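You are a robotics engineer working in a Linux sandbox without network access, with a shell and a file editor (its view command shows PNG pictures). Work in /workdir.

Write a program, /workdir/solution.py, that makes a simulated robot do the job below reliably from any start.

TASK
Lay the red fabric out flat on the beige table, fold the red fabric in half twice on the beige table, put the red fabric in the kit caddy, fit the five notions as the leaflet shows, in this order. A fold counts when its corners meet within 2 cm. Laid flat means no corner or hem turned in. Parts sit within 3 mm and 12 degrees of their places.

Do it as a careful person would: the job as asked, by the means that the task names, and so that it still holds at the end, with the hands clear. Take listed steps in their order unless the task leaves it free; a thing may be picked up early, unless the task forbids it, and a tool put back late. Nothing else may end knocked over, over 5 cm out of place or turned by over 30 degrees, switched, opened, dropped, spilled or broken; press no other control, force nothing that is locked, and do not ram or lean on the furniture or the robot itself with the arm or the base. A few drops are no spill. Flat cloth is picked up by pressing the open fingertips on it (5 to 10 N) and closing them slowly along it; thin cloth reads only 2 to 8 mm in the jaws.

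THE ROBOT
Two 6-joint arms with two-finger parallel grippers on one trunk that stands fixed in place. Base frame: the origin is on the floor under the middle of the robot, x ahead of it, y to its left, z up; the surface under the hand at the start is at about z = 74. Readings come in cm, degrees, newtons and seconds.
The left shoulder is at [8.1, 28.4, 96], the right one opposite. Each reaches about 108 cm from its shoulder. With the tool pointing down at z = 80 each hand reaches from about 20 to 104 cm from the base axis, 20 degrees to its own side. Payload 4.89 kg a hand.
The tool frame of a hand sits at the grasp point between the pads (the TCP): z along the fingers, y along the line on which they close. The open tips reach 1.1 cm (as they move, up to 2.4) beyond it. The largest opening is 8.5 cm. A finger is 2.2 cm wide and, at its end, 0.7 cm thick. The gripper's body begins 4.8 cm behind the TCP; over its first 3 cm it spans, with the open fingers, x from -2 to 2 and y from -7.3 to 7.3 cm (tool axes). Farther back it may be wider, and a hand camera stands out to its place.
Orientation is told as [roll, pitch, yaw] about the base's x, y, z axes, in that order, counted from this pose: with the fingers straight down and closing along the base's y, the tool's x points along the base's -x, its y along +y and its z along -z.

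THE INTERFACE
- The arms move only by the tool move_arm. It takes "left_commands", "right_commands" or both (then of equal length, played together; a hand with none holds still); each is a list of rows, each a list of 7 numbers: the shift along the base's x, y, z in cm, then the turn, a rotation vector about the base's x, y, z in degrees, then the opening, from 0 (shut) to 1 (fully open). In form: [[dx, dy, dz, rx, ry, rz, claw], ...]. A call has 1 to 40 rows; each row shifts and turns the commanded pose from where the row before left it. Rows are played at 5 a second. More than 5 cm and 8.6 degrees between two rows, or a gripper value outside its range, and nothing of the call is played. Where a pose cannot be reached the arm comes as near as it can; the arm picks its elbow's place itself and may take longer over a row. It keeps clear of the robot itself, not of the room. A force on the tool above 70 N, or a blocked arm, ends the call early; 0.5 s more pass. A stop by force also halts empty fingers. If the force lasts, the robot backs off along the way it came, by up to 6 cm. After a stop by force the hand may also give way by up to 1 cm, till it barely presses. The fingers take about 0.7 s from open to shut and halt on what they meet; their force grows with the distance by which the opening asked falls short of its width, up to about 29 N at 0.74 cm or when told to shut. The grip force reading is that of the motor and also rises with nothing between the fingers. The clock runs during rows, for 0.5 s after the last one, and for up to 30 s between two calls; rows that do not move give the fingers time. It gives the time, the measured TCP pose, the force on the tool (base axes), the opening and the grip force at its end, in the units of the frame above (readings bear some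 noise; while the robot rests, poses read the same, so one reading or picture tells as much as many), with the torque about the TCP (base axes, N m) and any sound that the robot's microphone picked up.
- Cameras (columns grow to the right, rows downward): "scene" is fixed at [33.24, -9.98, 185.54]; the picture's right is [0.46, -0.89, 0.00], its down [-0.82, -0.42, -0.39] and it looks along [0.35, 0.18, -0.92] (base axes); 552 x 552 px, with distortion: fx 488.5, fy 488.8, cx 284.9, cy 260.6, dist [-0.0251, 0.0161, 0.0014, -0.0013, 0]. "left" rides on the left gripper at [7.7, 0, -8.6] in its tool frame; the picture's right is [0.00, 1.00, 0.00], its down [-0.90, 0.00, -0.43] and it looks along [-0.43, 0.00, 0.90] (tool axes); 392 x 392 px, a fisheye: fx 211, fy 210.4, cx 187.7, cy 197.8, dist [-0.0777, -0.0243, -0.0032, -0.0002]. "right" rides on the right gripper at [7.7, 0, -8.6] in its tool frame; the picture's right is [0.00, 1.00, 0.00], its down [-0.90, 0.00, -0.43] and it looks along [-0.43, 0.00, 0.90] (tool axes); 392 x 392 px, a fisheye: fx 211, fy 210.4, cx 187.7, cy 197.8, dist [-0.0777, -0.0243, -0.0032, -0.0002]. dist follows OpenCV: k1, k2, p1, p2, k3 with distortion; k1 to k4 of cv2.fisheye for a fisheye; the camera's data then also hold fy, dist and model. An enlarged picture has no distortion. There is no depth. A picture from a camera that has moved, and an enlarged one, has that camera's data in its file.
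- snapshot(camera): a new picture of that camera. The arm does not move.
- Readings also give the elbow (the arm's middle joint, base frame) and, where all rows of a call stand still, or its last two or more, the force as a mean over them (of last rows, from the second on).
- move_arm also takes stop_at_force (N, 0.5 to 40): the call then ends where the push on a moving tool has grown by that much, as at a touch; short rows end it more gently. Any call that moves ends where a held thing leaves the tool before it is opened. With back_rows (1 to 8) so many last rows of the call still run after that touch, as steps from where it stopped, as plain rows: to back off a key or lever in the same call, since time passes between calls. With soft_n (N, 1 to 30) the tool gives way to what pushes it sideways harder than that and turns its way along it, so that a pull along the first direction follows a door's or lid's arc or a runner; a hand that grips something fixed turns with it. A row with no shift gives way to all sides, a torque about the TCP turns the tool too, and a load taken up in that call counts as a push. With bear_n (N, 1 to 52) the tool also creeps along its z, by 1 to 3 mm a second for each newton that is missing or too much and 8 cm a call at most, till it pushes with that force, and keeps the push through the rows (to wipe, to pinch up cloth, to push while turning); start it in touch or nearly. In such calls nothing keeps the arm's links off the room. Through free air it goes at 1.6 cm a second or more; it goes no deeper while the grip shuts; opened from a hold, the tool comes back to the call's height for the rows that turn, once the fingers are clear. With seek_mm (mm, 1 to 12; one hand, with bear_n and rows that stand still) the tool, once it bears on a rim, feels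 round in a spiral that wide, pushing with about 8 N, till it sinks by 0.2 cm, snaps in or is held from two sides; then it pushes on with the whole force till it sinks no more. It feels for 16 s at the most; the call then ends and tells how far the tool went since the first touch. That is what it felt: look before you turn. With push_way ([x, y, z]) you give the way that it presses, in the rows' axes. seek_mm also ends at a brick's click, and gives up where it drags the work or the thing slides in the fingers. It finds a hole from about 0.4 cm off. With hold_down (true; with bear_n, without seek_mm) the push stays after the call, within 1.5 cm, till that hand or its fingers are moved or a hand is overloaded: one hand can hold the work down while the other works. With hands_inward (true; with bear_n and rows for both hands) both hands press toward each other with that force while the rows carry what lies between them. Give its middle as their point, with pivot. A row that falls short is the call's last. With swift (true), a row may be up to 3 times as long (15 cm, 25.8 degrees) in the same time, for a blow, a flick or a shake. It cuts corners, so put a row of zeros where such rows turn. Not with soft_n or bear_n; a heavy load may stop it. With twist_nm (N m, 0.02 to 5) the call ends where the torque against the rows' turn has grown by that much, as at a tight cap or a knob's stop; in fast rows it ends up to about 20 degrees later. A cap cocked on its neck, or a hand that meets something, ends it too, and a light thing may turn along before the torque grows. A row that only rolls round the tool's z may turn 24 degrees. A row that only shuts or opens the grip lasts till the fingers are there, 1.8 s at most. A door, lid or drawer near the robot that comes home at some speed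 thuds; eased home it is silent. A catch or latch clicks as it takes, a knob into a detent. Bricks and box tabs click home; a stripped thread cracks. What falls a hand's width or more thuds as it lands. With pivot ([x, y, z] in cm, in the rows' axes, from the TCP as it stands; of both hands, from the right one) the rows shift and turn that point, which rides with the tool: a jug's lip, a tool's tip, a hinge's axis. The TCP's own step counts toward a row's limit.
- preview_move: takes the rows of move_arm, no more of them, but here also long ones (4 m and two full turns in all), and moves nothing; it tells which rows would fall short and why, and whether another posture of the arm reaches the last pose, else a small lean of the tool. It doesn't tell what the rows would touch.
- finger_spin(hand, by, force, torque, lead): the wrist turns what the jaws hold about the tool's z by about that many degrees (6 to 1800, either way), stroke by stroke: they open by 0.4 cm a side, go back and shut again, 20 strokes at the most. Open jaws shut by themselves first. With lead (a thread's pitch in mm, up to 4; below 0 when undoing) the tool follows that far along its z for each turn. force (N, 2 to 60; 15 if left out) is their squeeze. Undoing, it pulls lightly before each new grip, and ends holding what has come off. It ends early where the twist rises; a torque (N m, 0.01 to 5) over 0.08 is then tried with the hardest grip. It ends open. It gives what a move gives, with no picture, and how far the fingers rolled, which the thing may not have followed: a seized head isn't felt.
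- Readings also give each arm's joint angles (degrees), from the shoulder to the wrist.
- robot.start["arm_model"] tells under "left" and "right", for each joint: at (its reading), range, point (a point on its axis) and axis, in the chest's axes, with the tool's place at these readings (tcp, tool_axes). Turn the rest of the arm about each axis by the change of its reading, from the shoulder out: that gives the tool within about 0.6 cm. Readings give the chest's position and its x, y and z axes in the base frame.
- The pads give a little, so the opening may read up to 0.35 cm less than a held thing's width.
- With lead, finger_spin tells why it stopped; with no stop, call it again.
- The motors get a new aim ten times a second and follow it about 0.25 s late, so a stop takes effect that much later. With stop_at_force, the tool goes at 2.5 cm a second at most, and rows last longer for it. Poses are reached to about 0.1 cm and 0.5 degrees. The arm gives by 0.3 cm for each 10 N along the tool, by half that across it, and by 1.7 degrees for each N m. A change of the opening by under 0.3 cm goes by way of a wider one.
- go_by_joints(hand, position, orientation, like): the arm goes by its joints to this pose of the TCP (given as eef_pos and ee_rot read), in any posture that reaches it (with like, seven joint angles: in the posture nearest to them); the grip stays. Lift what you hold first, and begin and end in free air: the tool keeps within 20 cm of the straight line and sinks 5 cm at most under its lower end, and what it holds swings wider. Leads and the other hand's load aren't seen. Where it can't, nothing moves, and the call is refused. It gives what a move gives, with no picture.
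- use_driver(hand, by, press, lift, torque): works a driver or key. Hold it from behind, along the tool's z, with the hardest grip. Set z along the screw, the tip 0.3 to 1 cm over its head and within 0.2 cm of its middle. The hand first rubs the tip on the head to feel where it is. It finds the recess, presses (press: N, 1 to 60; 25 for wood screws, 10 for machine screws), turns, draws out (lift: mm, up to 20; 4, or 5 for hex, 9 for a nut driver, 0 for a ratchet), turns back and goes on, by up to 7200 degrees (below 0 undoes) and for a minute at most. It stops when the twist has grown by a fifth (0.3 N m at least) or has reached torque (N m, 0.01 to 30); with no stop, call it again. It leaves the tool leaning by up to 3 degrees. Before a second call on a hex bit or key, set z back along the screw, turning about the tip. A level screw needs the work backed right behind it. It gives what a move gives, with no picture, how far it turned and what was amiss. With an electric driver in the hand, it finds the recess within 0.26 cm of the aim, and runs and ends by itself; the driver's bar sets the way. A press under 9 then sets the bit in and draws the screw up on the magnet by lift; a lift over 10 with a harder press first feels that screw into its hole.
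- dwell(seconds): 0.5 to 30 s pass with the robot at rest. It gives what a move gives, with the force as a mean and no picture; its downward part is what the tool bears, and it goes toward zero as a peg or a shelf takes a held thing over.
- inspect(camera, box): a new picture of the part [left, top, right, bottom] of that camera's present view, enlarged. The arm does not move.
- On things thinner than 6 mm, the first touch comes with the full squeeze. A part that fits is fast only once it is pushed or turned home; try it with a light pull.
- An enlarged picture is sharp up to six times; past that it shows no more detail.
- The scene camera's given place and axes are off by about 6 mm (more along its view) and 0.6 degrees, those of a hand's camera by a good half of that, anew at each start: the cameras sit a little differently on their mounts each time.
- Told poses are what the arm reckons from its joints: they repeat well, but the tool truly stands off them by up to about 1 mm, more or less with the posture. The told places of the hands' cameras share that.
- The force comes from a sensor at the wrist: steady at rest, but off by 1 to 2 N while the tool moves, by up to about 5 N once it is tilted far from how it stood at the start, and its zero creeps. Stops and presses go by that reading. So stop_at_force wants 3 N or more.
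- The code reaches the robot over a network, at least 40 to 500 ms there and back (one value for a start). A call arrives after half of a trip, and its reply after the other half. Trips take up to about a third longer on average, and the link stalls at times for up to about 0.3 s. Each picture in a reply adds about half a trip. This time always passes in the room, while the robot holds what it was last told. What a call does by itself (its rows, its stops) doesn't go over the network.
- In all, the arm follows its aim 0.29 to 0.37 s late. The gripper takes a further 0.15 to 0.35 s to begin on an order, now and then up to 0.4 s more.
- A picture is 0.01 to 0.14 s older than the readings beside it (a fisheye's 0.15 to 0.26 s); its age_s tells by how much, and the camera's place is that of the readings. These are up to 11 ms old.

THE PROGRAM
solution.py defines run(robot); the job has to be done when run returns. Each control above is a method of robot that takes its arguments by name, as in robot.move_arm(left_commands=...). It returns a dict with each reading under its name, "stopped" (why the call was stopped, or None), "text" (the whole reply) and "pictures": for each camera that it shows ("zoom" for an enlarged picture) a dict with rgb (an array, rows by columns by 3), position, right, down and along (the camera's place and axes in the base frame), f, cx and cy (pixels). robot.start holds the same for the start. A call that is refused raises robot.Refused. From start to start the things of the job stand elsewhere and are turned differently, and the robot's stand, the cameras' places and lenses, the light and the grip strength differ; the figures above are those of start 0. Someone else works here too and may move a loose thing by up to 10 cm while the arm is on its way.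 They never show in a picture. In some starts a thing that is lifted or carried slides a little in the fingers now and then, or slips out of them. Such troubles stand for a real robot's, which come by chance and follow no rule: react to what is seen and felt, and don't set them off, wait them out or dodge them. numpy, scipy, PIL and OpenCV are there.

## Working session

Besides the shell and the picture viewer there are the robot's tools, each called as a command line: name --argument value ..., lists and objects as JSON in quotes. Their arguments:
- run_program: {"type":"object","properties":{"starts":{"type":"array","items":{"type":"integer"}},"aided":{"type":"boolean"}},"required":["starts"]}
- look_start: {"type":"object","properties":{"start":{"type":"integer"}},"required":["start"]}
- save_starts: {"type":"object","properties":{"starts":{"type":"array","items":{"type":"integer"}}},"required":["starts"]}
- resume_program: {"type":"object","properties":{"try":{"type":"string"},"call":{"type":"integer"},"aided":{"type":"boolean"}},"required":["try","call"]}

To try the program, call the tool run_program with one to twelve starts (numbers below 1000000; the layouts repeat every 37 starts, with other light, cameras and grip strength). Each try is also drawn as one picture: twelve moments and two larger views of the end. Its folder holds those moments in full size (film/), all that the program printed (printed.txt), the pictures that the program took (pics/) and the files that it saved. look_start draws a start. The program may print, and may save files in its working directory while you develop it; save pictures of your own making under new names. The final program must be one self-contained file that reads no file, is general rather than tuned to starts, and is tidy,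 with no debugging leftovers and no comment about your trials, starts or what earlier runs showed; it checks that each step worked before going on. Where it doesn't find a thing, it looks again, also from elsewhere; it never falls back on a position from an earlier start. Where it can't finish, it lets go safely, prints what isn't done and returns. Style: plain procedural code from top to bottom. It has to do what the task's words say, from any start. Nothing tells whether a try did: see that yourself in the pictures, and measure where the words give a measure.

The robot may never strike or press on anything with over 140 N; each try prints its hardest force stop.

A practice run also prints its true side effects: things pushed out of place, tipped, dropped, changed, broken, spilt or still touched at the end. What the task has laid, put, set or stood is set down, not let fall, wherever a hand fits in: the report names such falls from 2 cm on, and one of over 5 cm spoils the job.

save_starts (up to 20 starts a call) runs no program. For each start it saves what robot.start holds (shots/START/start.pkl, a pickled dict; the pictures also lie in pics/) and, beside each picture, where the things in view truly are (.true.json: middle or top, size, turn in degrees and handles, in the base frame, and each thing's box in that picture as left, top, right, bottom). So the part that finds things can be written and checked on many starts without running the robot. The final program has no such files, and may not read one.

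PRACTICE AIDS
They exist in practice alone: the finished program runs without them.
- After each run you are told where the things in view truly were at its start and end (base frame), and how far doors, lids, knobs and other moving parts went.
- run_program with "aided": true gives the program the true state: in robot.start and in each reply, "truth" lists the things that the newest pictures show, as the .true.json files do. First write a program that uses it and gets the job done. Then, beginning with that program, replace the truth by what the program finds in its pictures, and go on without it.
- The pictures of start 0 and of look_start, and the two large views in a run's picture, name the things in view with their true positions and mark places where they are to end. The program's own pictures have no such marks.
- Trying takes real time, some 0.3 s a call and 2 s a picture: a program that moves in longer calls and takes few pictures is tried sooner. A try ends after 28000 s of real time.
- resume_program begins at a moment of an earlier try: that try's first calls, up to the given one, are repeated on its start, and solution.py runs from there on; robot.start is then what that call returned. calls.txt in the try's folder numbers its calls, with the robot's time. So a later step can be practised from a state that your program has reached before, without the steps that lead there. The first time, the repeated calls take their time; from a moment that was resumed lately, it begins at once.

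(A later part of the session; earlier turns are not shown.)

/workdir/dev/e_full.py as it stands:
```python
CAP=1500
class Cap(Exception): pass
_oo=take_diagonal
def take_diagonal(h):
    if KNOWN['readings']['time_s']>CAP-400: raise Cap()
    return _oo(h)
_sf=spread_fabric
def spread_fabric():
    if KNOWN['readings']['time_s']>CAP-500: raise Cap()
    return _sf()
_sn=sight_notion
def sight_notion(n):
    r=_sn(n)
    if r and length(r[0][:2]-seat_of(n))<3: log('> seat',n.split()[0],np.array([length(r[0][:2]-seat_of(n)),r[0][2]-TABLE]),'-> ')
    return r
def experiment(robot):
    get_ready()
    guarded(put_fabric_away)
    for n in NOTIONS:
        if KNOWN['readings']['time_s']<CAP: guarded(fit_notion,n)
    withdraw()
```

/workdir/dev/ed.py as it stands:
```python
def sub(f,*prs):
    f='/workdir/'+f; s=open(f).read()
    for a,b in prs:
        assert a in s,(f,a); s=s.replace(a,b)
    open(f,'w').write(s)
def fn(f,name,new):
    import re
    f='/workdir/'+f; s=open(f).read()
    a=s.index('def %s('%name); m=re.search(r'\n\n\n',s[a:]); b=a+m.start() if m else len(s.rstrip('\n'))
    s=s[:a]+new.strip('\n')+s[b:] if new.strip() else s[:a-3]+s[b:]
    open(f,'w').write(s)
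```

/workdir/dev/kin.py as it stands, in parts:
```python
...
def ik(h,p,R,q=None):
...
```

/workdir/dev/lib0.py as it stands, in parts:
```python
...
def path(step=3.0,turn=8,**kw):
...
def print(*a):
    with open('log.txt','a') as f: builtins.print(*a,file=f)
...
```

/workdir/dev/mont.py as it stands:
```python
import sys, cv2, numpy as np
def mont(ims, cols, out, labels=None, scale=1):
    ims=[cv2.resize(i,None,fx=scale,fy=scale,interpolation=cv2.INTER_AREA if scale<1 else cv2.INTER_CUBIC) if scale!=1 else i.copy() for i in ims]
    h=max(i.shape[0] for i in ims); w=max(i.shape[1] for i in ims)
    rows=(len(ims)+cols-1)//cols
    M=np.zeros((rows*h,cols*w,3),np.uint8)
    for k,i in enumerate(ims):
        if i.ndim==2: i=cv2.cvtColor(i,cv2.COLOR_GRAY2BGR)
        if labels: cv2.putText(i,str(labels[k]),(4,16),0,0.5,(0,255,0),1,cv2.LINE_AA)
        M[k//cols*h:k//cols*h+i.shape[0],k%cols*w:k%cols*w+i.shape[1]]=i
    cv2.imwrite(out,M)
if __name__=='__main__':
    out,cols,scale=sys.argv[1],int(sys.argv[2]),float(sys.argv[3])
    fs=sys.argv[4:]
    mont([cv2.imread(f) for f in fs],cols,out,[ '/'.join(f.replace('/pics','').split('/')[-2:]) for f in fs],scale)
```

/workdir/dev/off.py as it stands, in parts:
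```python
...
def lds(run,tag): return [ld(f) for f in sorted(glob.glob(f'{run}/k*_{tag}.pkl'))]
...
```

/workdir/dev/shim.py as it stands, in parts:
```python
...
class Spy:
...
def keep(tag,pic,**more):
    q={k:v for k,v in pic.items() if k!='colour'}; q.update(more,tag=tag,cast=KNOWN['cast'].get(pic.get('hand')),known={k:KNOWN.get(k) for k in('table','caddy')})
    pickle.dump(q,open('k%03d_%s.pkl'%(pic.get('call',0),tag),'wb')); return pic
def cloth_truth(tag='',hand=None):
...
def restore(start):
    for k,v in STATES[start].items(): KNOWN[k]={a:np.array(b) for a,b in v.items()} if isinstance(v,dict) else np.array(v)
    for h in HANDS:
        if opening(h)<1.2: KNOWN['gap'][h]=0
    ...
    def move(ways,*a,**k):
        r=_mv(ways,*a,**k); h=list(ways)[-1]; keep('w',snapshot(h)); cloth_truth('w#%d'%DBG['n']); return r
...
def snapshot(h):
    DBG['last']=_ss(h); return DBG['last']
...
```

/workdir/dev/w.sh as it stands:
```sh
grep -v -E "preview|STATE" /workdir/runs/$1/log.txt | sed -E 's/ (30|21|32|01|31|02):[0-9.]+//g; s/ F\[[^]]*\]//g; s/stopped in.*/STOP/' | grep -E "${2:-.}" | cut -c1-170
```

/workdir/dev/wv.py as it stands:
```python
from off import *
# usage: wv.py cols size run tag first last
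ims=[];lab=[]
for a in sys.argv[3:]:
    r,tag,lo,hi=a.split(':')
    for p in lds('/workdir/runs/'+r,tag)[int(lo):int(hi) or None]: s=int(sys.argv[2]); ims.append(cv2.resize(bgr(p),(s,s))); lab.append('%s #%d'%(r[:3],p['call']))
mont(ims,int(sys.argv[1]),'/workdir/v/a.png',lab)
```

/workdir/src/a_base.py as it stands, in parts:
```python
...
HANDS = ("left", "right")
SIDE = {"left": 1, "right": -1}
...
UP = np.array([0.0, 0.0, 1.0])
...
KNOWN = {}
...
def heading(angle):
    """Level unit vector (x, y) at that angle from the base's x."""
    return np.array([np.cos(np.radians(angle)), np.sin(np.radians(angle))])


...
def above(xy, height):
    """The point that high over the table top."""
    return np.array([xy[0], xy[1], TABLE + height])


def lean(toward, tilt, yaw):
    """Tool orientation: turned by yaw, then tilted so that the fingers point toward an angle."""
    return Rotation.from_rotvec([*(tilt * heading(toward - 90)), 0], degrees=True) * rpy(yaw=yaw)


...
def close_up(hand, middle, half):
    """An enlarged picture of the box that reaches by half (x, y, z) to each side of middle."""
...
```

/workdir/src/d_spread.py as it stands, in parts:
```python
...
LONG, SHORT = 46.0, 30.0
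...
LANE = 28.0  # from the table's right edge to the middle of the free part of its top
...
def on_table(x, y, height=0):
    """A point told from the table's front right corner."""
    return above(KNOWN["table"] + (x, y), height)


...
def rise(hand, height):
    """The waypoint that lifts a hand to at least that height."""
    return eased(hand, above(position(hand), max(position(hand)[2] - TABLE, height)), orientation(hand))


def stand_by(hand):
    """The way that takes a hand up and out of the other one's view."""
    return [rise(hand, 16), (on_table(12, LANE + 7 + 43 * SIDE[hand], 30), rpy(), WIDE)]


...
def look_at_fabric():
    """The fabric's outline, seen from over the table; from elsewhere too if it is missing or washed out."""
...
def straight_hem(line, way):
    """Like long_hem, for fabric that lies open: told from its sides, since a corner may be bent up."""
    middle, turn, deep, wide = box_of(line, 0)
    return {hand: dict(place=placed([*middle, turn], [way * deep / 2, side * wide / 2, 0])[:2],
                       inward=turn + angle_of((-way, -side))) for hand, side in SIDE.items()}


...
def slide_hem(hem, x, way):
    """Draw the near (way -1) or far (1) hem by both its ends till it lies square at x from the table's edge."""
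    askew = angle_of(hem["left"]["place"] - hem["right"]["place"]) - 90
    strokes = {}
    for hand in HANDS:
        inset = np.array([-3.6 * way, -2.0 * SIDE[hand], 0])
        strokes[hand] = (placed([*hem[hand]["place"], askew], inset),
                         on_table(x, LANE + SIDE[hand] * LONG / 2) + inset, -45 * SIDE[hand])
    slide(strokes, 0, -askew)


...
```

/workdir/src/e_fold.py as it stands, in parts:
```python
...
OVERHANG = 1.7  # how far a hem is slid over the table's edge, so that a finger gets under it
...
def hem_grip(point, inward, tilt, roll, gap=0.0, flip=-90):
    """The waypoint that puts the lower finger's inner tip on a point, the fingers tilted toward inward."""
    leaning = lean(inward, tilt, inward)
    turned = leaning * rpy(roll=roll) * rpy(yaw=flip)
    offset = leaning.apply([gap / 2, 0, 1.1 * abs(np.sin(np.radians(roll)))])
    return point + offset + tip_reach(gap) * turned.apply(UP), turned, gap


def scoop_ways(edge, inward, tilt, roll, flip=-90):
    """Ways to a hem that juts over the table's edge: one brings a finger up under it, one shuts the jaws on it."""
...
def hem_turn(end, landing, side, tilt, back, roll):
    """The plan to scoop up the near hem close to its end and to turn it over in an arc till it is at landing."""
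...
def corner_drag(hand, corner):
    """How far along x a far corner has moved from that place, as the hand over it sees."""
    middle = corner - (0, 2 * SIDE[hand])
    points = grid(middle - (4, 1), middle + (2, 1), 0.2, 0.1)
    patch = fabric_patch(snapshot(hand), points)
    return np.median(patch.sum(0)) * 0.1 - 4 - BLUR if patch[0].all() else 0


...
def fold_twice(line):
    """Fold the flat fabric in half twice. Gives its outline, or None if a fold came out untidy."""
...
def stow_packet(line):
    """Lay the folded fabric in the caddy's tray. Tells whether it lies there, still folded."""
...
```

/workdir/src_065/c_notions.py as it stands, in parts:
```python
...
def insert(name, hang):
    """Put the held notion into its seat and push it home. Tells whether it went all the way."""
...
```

```bash
cd /workdir && cat > /tmp/k.py <<'E'
import sys; sys.path.insert(0,'/workdir/dev')
from off import *
import kin
def follow(h,way,q=None):
    out=[]
    for p,R,*_ in way:
        q,ok,pts=kin.ik(h,p,R,q); out.append((q.copy(),ok,pts))
    return out
for T,tilt,roll,res in (((38,-52),22,60,1),((38,-52),22,45,0),((38,-42),38,45,1),((38,-42),45,45,0),((38,-32),45,30,1),((38,-32),22,0,0),((43,-52),30,-30,1),((43,-52),22,0,0),((48,-52),30,0,1),((48,-52),38,0,0),((48,-32),38,0,0),((48,-32),30,0,1)):
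    KNOWN['table']=np.array(T,float); (u,sh),arc=hem_turn(5,25,-1,tilt,0,roll)
    q,ok,pts=follow('right',[u[0],(u[1][0]-0.8,u[1][1])])[-1]; print(T,tilt,roll,res,q.round(),pts[1].round(),pts[3].round(),pts[4].round())
print()
for T in ((38,-50),(38,-35),(44,-50),(49,-45)):
    KNOWN['table']=np.array(T,float)
    for flip in (90,-90):
        u,sh=scoop_ways(on_table(0,8),0,45,0,flip); arc=[hem_grip(on_table(26*s,8,0.8+10.5*np.sin(np.pi*s)),0,45-65*s,0,flip=flip) for s in (.25,.5,.75,1)]
        q0=np.array([0,0,0,120,-40,-90,0.]); q0[6]=-flip
        for q,ok,pts in follow('right',[u[1],*arc],q0)[::2]: print(T,flip,ok,q.round(),pts[3].round(),pts[4].round())
E
python /tmp/k.py
```

```text
(38, -52) 22 60 1 [ 10.  58.   0. 150. 212. 152. -70.] [  4. -28.  96.] [ 41. -35. 119.] [ 23. -38.  84.]
(38, -52) 22 45 0 [  3.  57.   0. 156. 232. 136. -86.] [  5. -28.  96.] [ 41. -39. 119.] [ 20. -41.  86.]
(38, -42) 38 45 1 [ 28.  51.   0. 152. 209. 146. -49.] [ -0. -30.  96.] [ 35. -26. 122.] [ 21. -33.  87.]
(38, -42) 45 45 0 [ 30.  58.   0. 152. 220. 150. -46.] [ -1. -30.  96.] [ 37. -24. 119.] [ 20. -33.  85.]
(38, -32) 45 30 1 [ 42.  48.   0. 149. 209. 141. -41.] [ -3. -32.  96.] [ 29. -21. 124.] [ 20. -28.  87.]
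(38, -32) 22 0 0 [ 10.  38.   0. 160. 220.  94. -80.] [  4. -28.  96.] [ 32. -37. 129.] [ 20. -39.  92.]
(43, -52) 30 -30 1 [ -61.   27.    0.  159.  169.   52. -165.] [ 18. -35.  96.] [ 16. -58. 134.] [ 14. -55.  95.]
(43, -52) 22 0 0 [ -37.   38.    0.  162.  218.   77. -125.] [ 14. -31.  96.] [ 27. -57. 130.] [ 16. -49.  93.]
(48, -52) 30 0 1 [ -35.   44.    0.  158.  227.   73. -121.] [ 14. -31.  96.] [ 30. -58. 127.] [ 18. -50.  90.]
(48, -52) 38 0 0 [ -40.   59.    0.  161.  250.   67. -123.] [ 15. -31.  96.] [ 34. -65. 118.] [ 15. -49.  88.]
(48, -32) 38 0 0 [  9.  50.   0. 151. 239.  96. -83.] [  4. -28.  96.] [ 38. -36. 123.] [ 24. -38.  87.]
(48, -32) 30 0 1 [  8.  41.   0. 150. 220.  94. -83.] [  4. -28.  96.] [ 33. -37. 128.] [ 26. -38.  90.]

(38, -50) 90 False [ -92.   47.    0.  166.   31.  -45. -363.] [  9. -68. 129.] [  8. -53.  93.]
(38, -50) 90 False [-160.  233.    0.  137.  179.  -86. -430.] [ 38. -31.  71.] [ 32. -33. 109.]
(38, -50) 90 False [-168.  234.    0.   92.  165.  -94. -439.] [ 40. -36.  71.] [ 61. -31. 103.]
(38, -50) -90 False [ -92.   47.    0.  166.   31.  -45. -183.] [  9. -68. 129.] [  8. -53.  93.]
(38, -50) -90 False [-160.  233.    0.  137.  179.  -86. -250.] [ 38. -31.  71.] [ 32. -33. 109.]
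(38, -50) -90 False [-168.  234.    0.   92.  165.  -94. -259.] [ 40. -36.  71.] [ 61. -31. 103.]
(38, -35) 90 False [   7.   15.    0.  150.   30.  -95. -265.] [ 17. -40. 137.] [ 27. -39.  99.]
(38, -35) 90 False [   2.   23.    0.  100.  -44.  -91. -268.] [ 23. -41. 135.] [ 56. -39. 113.]
(38, -35) 90 False [   1.   71.    0.   40.  -89.  -90. -269.] [ 46. -40. 110.] [ 83. -39.  96.]
(38, -35) -90 True [  7.  15.   0. 150.  30. -95. -85.] [ 17. -40. 137.] [ 27. -39.  99.]
(38, -35) -90 True [  2.  23.   0. 100. -44. -90. -88.] [ 23. -41. 135.] [ 56. -39. 113.]
(38, -35) -90 False [  1.  71.   0.  40. -89. -90. -89.] [ 46. -40. 110.] [ 83. -39.  96.]
(44, -50) 90 False [ -48.   19.    0.  151.   24.  -58. -308.] [ 16. -52. 136.] [ 20. -57.  98.]
(44, -50) 90 False [ -17.   27.    0.   94.  -47.  -86. -287.] [ 25. -47. 134.] [ 57. -57. 113.]
(44, -50) 90 False [ -11.   84.    0.   12. -104.  -94. -280.] [ 48. -49. 100.] [ 86. -56.  96.]
(44, -50) -90 True [ -48.   19.    0.  151.   24.  -58. -128.] [ 16. -52. 136.] [ 20. -57.  98.]
(44, -50) -90 True [ -17.   27.    0.   94.  -47.  -86. -107.] [ 25. -47. 134.] [ 57. -57. 113.]
(44, -50) -90 False [ -11.   84.    0.   12. -104.  -94. -100.] [ 48. -49. 100.] [ 86. -56.  96.]
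(49, -45) 90 False [ -22.   20.    0.  142.   24.  -74. -286.] [ 20. -47. 136.] [ 31. -52.  99.]
(49, -45) 90 False [ -10.   34.    0.   84.  -50.  -88. -279.] [ 29. -45. 131.] [ 64. -51. 113.]
(49, -45) 90 False [  -6.   67.    0.  133. -991.  -92. -276.] [ 46. -46. 109.] [ 30. -44.  74.]
(49, -45) -90 True [ -22.   20.    0.  142.   24.  -74. -106.] [ 20. -47. 136.] [ 31. -52.  99.]
(49, -45) -90 True [-10.  34.   0.  84. -50. -88. -99.] [ 29. -45. 131.] [ 64. -51. 113.]
(49, -45) -90 False [  -6.   67.    0.  133. -991.  -92.  -96.] [ 46. -46. 109.] [ 30. -44.  74.]
```

```bash
cd /workdir && cat > /tmp/e.py <<'E'
import sys; sys.path.insert(0,'/workdir/dev')
from ed import *
fn('src/e_fold.py','scoop_ways','''
def scoop_ways(edge, inward, tilt, roll, flip=-90):
    """Ways to a hem that juts over the table's edge: one brings a finger up under it, one shuts the jaws on it.

    The steeper the fingers, the wider they open to clear the table and the sooner they rise to lift the hem.
    """
    def waypoint(inside, height, gap):
        return hem_grip(above(edge[:2] + inside * heading(inward), height), inward, tilt, roll, gap, flip)

    wide, short = np.interp(tilt, (30, 45), (8, 6)), np.interp(tilt, (30, 45), (1.4, 0.45))
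    steps = ((-4, 3), (-3.6, -2.6), (-short, -2.8), (-0.45, -0.5), (-0.3, 0.5), (0.3, 0.75))
    under = [waypoint(*step, wide) for step in steps]
    gaps = [*np.linspace(wide, 0, round(1.5 * wide)), 0]
    return under, [(*waypoint(0.3, 0.75, before)[:2], gap) for before, gap in zip(gaps, gaps[1:])]
''')
E
python /tmp/e.py; cat > dev/e.py <<'E'
def experiment(robot):
  restore('062_start114'); line=look_at_fabric()
  slide_hem(straight_hem(line, -1), -OVERHANG, -1)
  for tilt in (30,):
    line = look_at_fabric()
    move({hand: stand_by(hand) for hand in HANDS})
    c=straight_hem(line,1)['right']['place']-KNOWN['table']
    (under,shut),arc=hem_turn(c[1],25,-1,tilt,0,45)
    tgt=on_table(-1,c[1]+2,0)
    move({'left':[(on_table(-3,c[1]+30,20),lean(-90,60,90)),(on_table(-6,c[1]+32,8),lean(-90,75,-90))][1:]},rest=2)
    h='right'
    move({h: [rise(h, 12), (under[0][0] + 6 * UP, *under[0][1:]), under[0]]})
    def shot():
        keep('w',close_up('left',tgt,(5,0,4))); keep('r',snapshot('right')); cloth_truth('w')
    move({h:under[:2]},step=1,rest=1); shot()
    for w in under[2:]: move({h:[w]},step=1,rest=1); shot()
    for i in (0,4,8): move({h:shut[i:i+4]},rest=1); shot()
E
bash dev/b.sh
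```

```text
(no output)
```

resume_program --try "059_start114" --call 185 --aided true

```text
start 114: the program ran to its end; ended at 509 s after 48 calls; force stops 0; side effects: kit fabric is still touched; picture: runs/070_start114/film.png
truly, at the start (base frame, cm): red fabric middle [64.8, -15.5, 76.2], its own corners [[72.5, -21.1, 74.3], [65.8, -5.1, 74.6], [66.6, -17.4, 78.7], [63.1, -31.7, 74.1]], 21% lying open; beige table top [86.5, 22.0, 74.0], turned 90.0 degrees; kit caddy top [75.3, 25.0, 75.1], turned -90.0 degrees; fabric glue pen middle [50.3, 44.6, 75.0], turned -166.0 degrees; round tape measure middle [50.8, 30.8, 75.4], turned -90.0 degrees; brass thimble middle [52.3, 47.8, 75.1], turned 164.0 degrees; pincushion middle [50.8, 17.9, 76.3], turned -90.0 degrees; chalk liner middle [52.9, 0.9, 77.0], turned 167.0 degrees; black class mat middle [66.0, 25.0, 74.1], turned -90.0 degrees; kit caddy middle [71.2, 25.0, 76.0], turned -90.0 degrees
truly, at the end (base frame, cm): red fabric middle [55.7, -22.3, 74.1], its own corners [[69.0, -45.5, 74.1], [71.1, 0.0, 74.1], [41.3, 0.7, 73.8], [42.6, -43.0, 77.0]], 95% lying open; beige table top [86.5, 22.0, 74.0], turned 90.0 degrees; kit caddy top [75.3, 25.0, 75.1], turned -90.0 degrees; fabric glue pen middle [50.3, 44.6, 75.0], turned -166.0 degrees; round tape measure middle [50.8, 30.8, 75.4], turned -90.0 degrees; brass thimble middle [52.3, 47.8, 75.1], turned 164.0 degrees; pincushion middle [50.8, 17.9, 76.3], turned -90.0 degrees; chalk liner middle [57.3, 45.0, 77.0], turned 167.0 degrees
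```

```bash
cd /workdir && bash dev/w.sh 070_start114 "Trace|Error|TRUE|reach"; python dev/wv.py 4 300 070_start114:w:0:0 070_start114:r:0:0
```

```text
TRUE look#6 area 1341 [[75.9, -44.6, 74.1], [75.7, 0.9, 74.1], [46.0, 0.5, 74.4], [46.6, -44.6, 74.6]] 1.0 74.6
TRUE look#10 area 1326 [[75.9, -44.6, 74.1], [75.7, 0.9, 74.1], [46.0, 0.5, 74.4], [46.6, -44.6, 74.6]] 1.0 74.6
TRUE look#21 area 1315 [[70.8, -44.6, 74.1], [71.0, 0.7, 74.1], [41.2, 0.5, 73.8], [41.4, -44.3, 73.5]] 0.98 74.5
TRUE w [[70.8, -44.6, 74.1], [71.0, 0.7, 74.1], [41.2, 0.5, 73.8], [41.4, -44.3, 73.5]] 0.98 74.5
TRUE w [[70.8, -44.6, 74.1], [71.0, 0.7, 74.1], [41.2, 0.5, 73.8], [41.4, -44.3, 73.5]] 0.98 74.5
TRUE w [[70.8, -44.6, 74.1], [71.0, 0.7, 74.1], [41.2, 0.5, 73.8], [42.3, -44.3, 74.9]] 0.98 75.1
TRUE w [[70.8, -44.6, 74.1], [71.0, 0.7, 74.1], [41.2, 0.5, 73.8], [42.4, -44.2, 76.0]] 0.98 76.0
TRUE w [[70.8, -44.6, 74.1], [71.0, 0.7, 74.1], [41.2, 0.5, 73.8], [43.1, -43.4, 77.2]] 0.98 77.2
TRUE w [[70.8, -44.6, 74.1], [71.0, 0.7, 74.1], [41.2, 0.5, 73.8], [43.0, -43.1, 77.2]] 0.98 77.2
TRUE w [[70.8, -44.6, 74.1], [71.0, 0.7, 74.1], [41.2, 0.5, 73.8], [43.1, -43.0, 77.3]] 0.98 77.3
TRUE w [[69.0, -45.5, 74.1], [71.1, 0.0, 74.1], [41.3, 0.7, 73.8], [42.6, -43.0, 77.0]] 0.95 77.0
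```

View /workdir/v/a.png

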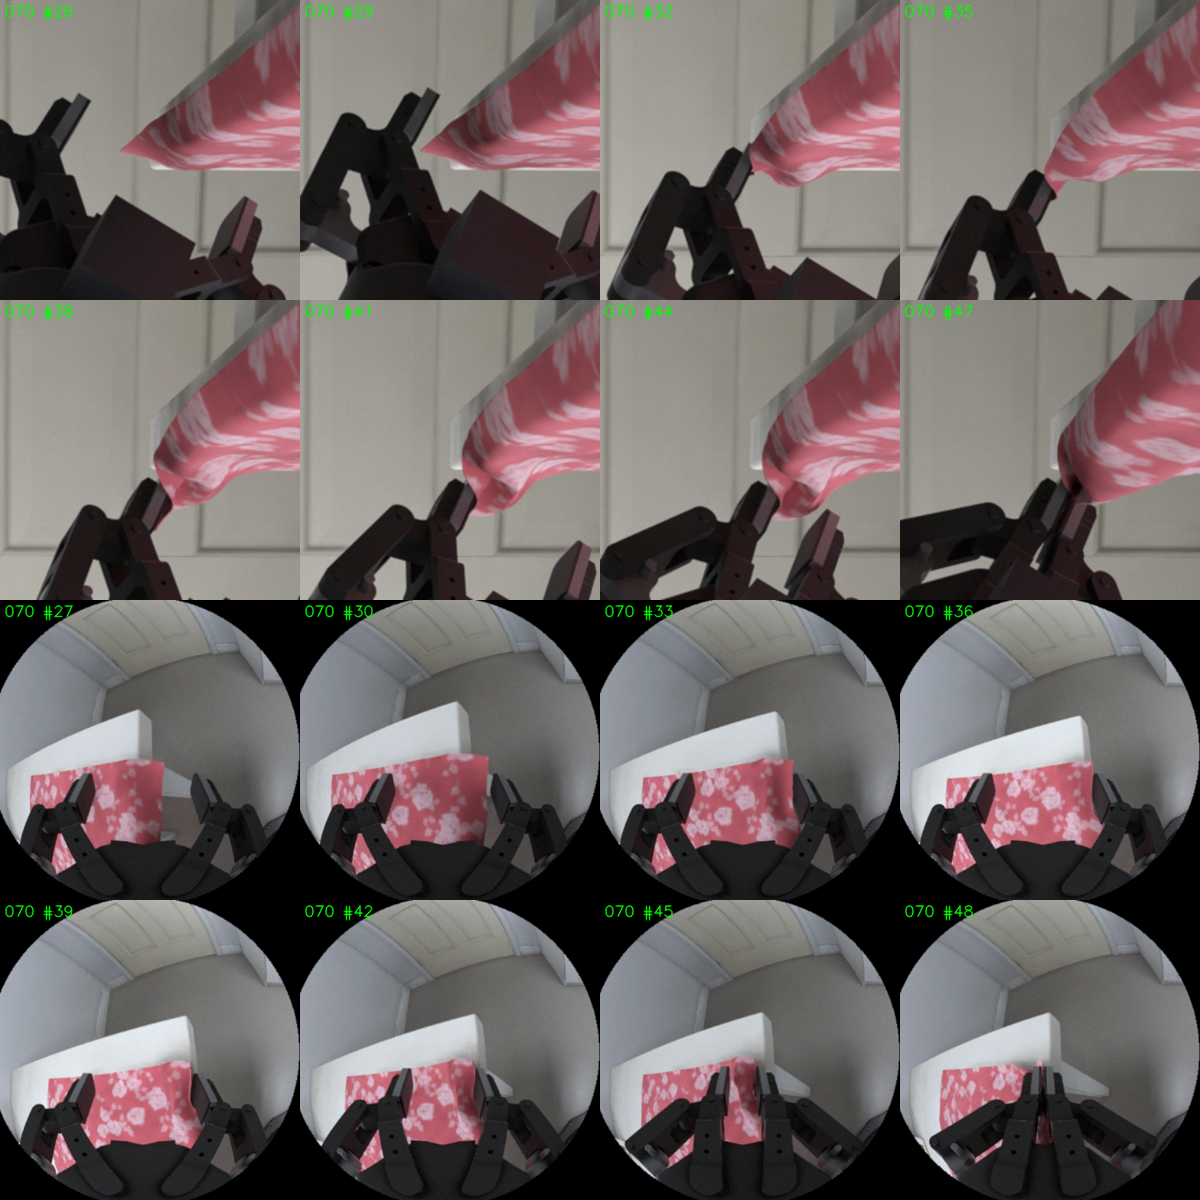

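```bash
cd /workdir && cat > dev/e.py <<'E'
def experiment(robot):
    restore('062_start114'); line=look_at_fabric()
    line=fold_twice(line)
    if line is not None: stow_packet(line)
E
bash dev/b.sh; cat > /tmp/e.py <<'E'
import sys; sys.path.insert(0,'/workdir/dev')
from ed import *
sub('src/d_spread.py',
('''    strokes = {}
    for hand in HANDS:
        inset''','''    middle = LANE + np.clip(-0.5 - KNOWN["table"].sum(), 0, 5.5)  # the right hand can't work close by its arm's root
    strokes = {}
    for hand in HANDS:
        inset'''),("on_table(x, LANE + SIDE[hand] * LONG / 2)","on_table(x, middle + SIDE[hand] * LONG / 2)"))
E
python /tmp/e.py
```

```text
(no output)
```

resume_program --try "059_start114" --call 185 --aided true

```text
start 114: the program ran to its end; ended at 551 s after 63 calls; force stops 0; side effects: none; picture: runs/071_start114/film.png
truly, at the start (base frame, cm): red fabric middle [64.8, -15.5, 76.2], its own corners [[72.5, -21.1, 74.3], [65.8, -5.1, 74.6], [66.6, -17.4, 78.7], [63.1, -31.7, 74.1]], 21% lying open; beige table top [86.5, 22.0, 74.0], turned 90.0 degrees; kit caddy top [75.3, 25.0, 75.1], turned -90.0 degrees; fabric glue pen middle [50.3, 44.6, 75.0], turned -166.0 degrees; round tape measure middle [50.8, 30.8, 75.4], turned -90.0 degrees; brass thimble middle [52.3, 47.8, 75.1], turned 164.0 degrees; pincushion middle [50.8, 17.9, 76.3], turned -90.0 degrees; chalk liner middle [52.9, 0.9, 77.0], turned 167.0 degrees; black class mat middle [66.0, 25.0, 74.1], turned -90.0 degrees; kit caddy middle [71.2, 25.0, 76.0], turned -90.0 degrees
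truly, at the end (base frame, cm): red fabric middle [63.5, -22.1, 74.2], its own corners [[69.5, -45.0, 74.1], [71.0, 0.2, 74.1], [70.9, 0.6, 74.2], [71.5, -44.0, 74.1]], 51% lying open; beige table top [86.5, 22.0, 74.0], turned 90.0 degrees; kit caddy top [75.3, 25.0, 75.1], turned -90.0 degrees; fabric glue pen middle [50.3, 44.6, 75.0], turned -166.0 degrees; round tape measure middle [50.8, 30.8, 75.4], turned -90.0 degrees; brass thimble middle [52.3, 47.8, 75.1], turned 164.0 degrees; pincushion middle [50.8, 17.9, 76.3], turned -90.0 degrees; chalk liner middle [57.3, 45.0, 77.0], turned 167.0 degrees; black class mat middle [66.0, 25.0, 74.1], turned -90.0 degrees; kit caddy middle [71.2, 25.0, 76.0], turned -90.0 degrees
```

```bash
cd /workdir && bash dev/w.sh 071_start114 "^> (corner_|note_pr|has_size|scoop|lies)|Trace|Error|TRUE" | sed -E "s/\{'place[^}]*\}//"
```

```text
TRUE look#6 area 1340 [[75.9, -44.6, 74.1], [75.7, 0.9, 74.1], [46.0, 0.5, 74.4], [46.6, -44.6, 74.6]] 1.0 74.6
TRUE look#10 area 1326 [[75.9, -44.6, 74.1], [75.7, 0.9, 74.1], [46.0, 0.5, 74.4], [46.6, -44.6, 74.6]] 1.0 74.6
> note_prints #10 t446 .. -> None [[0.32, 0.19], [0.1, -0.21], [-0.47, 0.06], [-0.29, 0.06]]
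TRUE look#21 area 1309 [[70.5, -44.6, 74.1], [71.0, 0.7, 74.1], [41.2, 0.7, 73.8], [41.3, -44.1, 73.2]] 0.97 74.5
> scoop #38 t492 {'left': ['..', '..'], 'right': ['..', '..']} -> True 
TRUE mid [[69.1, -45.1, 74.1], [70.9, 0.3, 74.1], [57.9, 0.4, 87.6], [58.1, -43.4, 85.1]] 0.54 87.6
> corner_drag #40 t497 left [70.76, 0.71] -> 0 [0.14, -0.41]
TRUE mid [[69.1, -45.1, 74.1], [70.9, 0.3, 74.1], [57.9, 0.4, 87.6], [58.1, -43.4, 85.1]] 0.54 87.6
> corner_drag #42 t497 right [70.64, -44.57] -> 0 [-1.54, -0.53]
TRUE look#50 area 683 [[69.5, -45.0, 74.1], [71.0, 0.3, 74.1], [70.9, 0.5, 74.3], [70.4, -43.7, 74.1]] 0.51 75.5
TRUE look#63 area 687 [[69.5, -45.0, 74.1], [71.0, 0.2, 74.1], [70.9, 0.6, 74.2], [71.5, -44.0, 74.1]] 0.51 75.5
> has_size #63 t551 .. 1 -> False [[46.48, 15.87], [90.44, 45.58, 14.6], 686.58]
```

```bash
cd /workdir && sed -i 's/if patch\[0\].all() else 0/if patch[0].any() else 0/' src/e_fold.py && cat > /tmp/q.py <<'E'
import sys; sys.path.insert(0,'/workdir/dev')
from off import *
P=lds('/workdir/runs/071_start114','mid')
for p,h,c in zip(P,HANDS,([70.76,.71],[70.64,-44.57])):
    corner_drag.__globals__['snapshot']=lambda h:p
    print(corner_drag(h,np.array(c)))
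E
python /tmp/q.py; sed -i 's/^CAP=.*/CAP=1800/' dev/e_full.py; cp dev/e_full.py dev/e.py; bash dev/b.sh; awk 'length>120' src/*.py
```

```text
-0.12
-1.52
```

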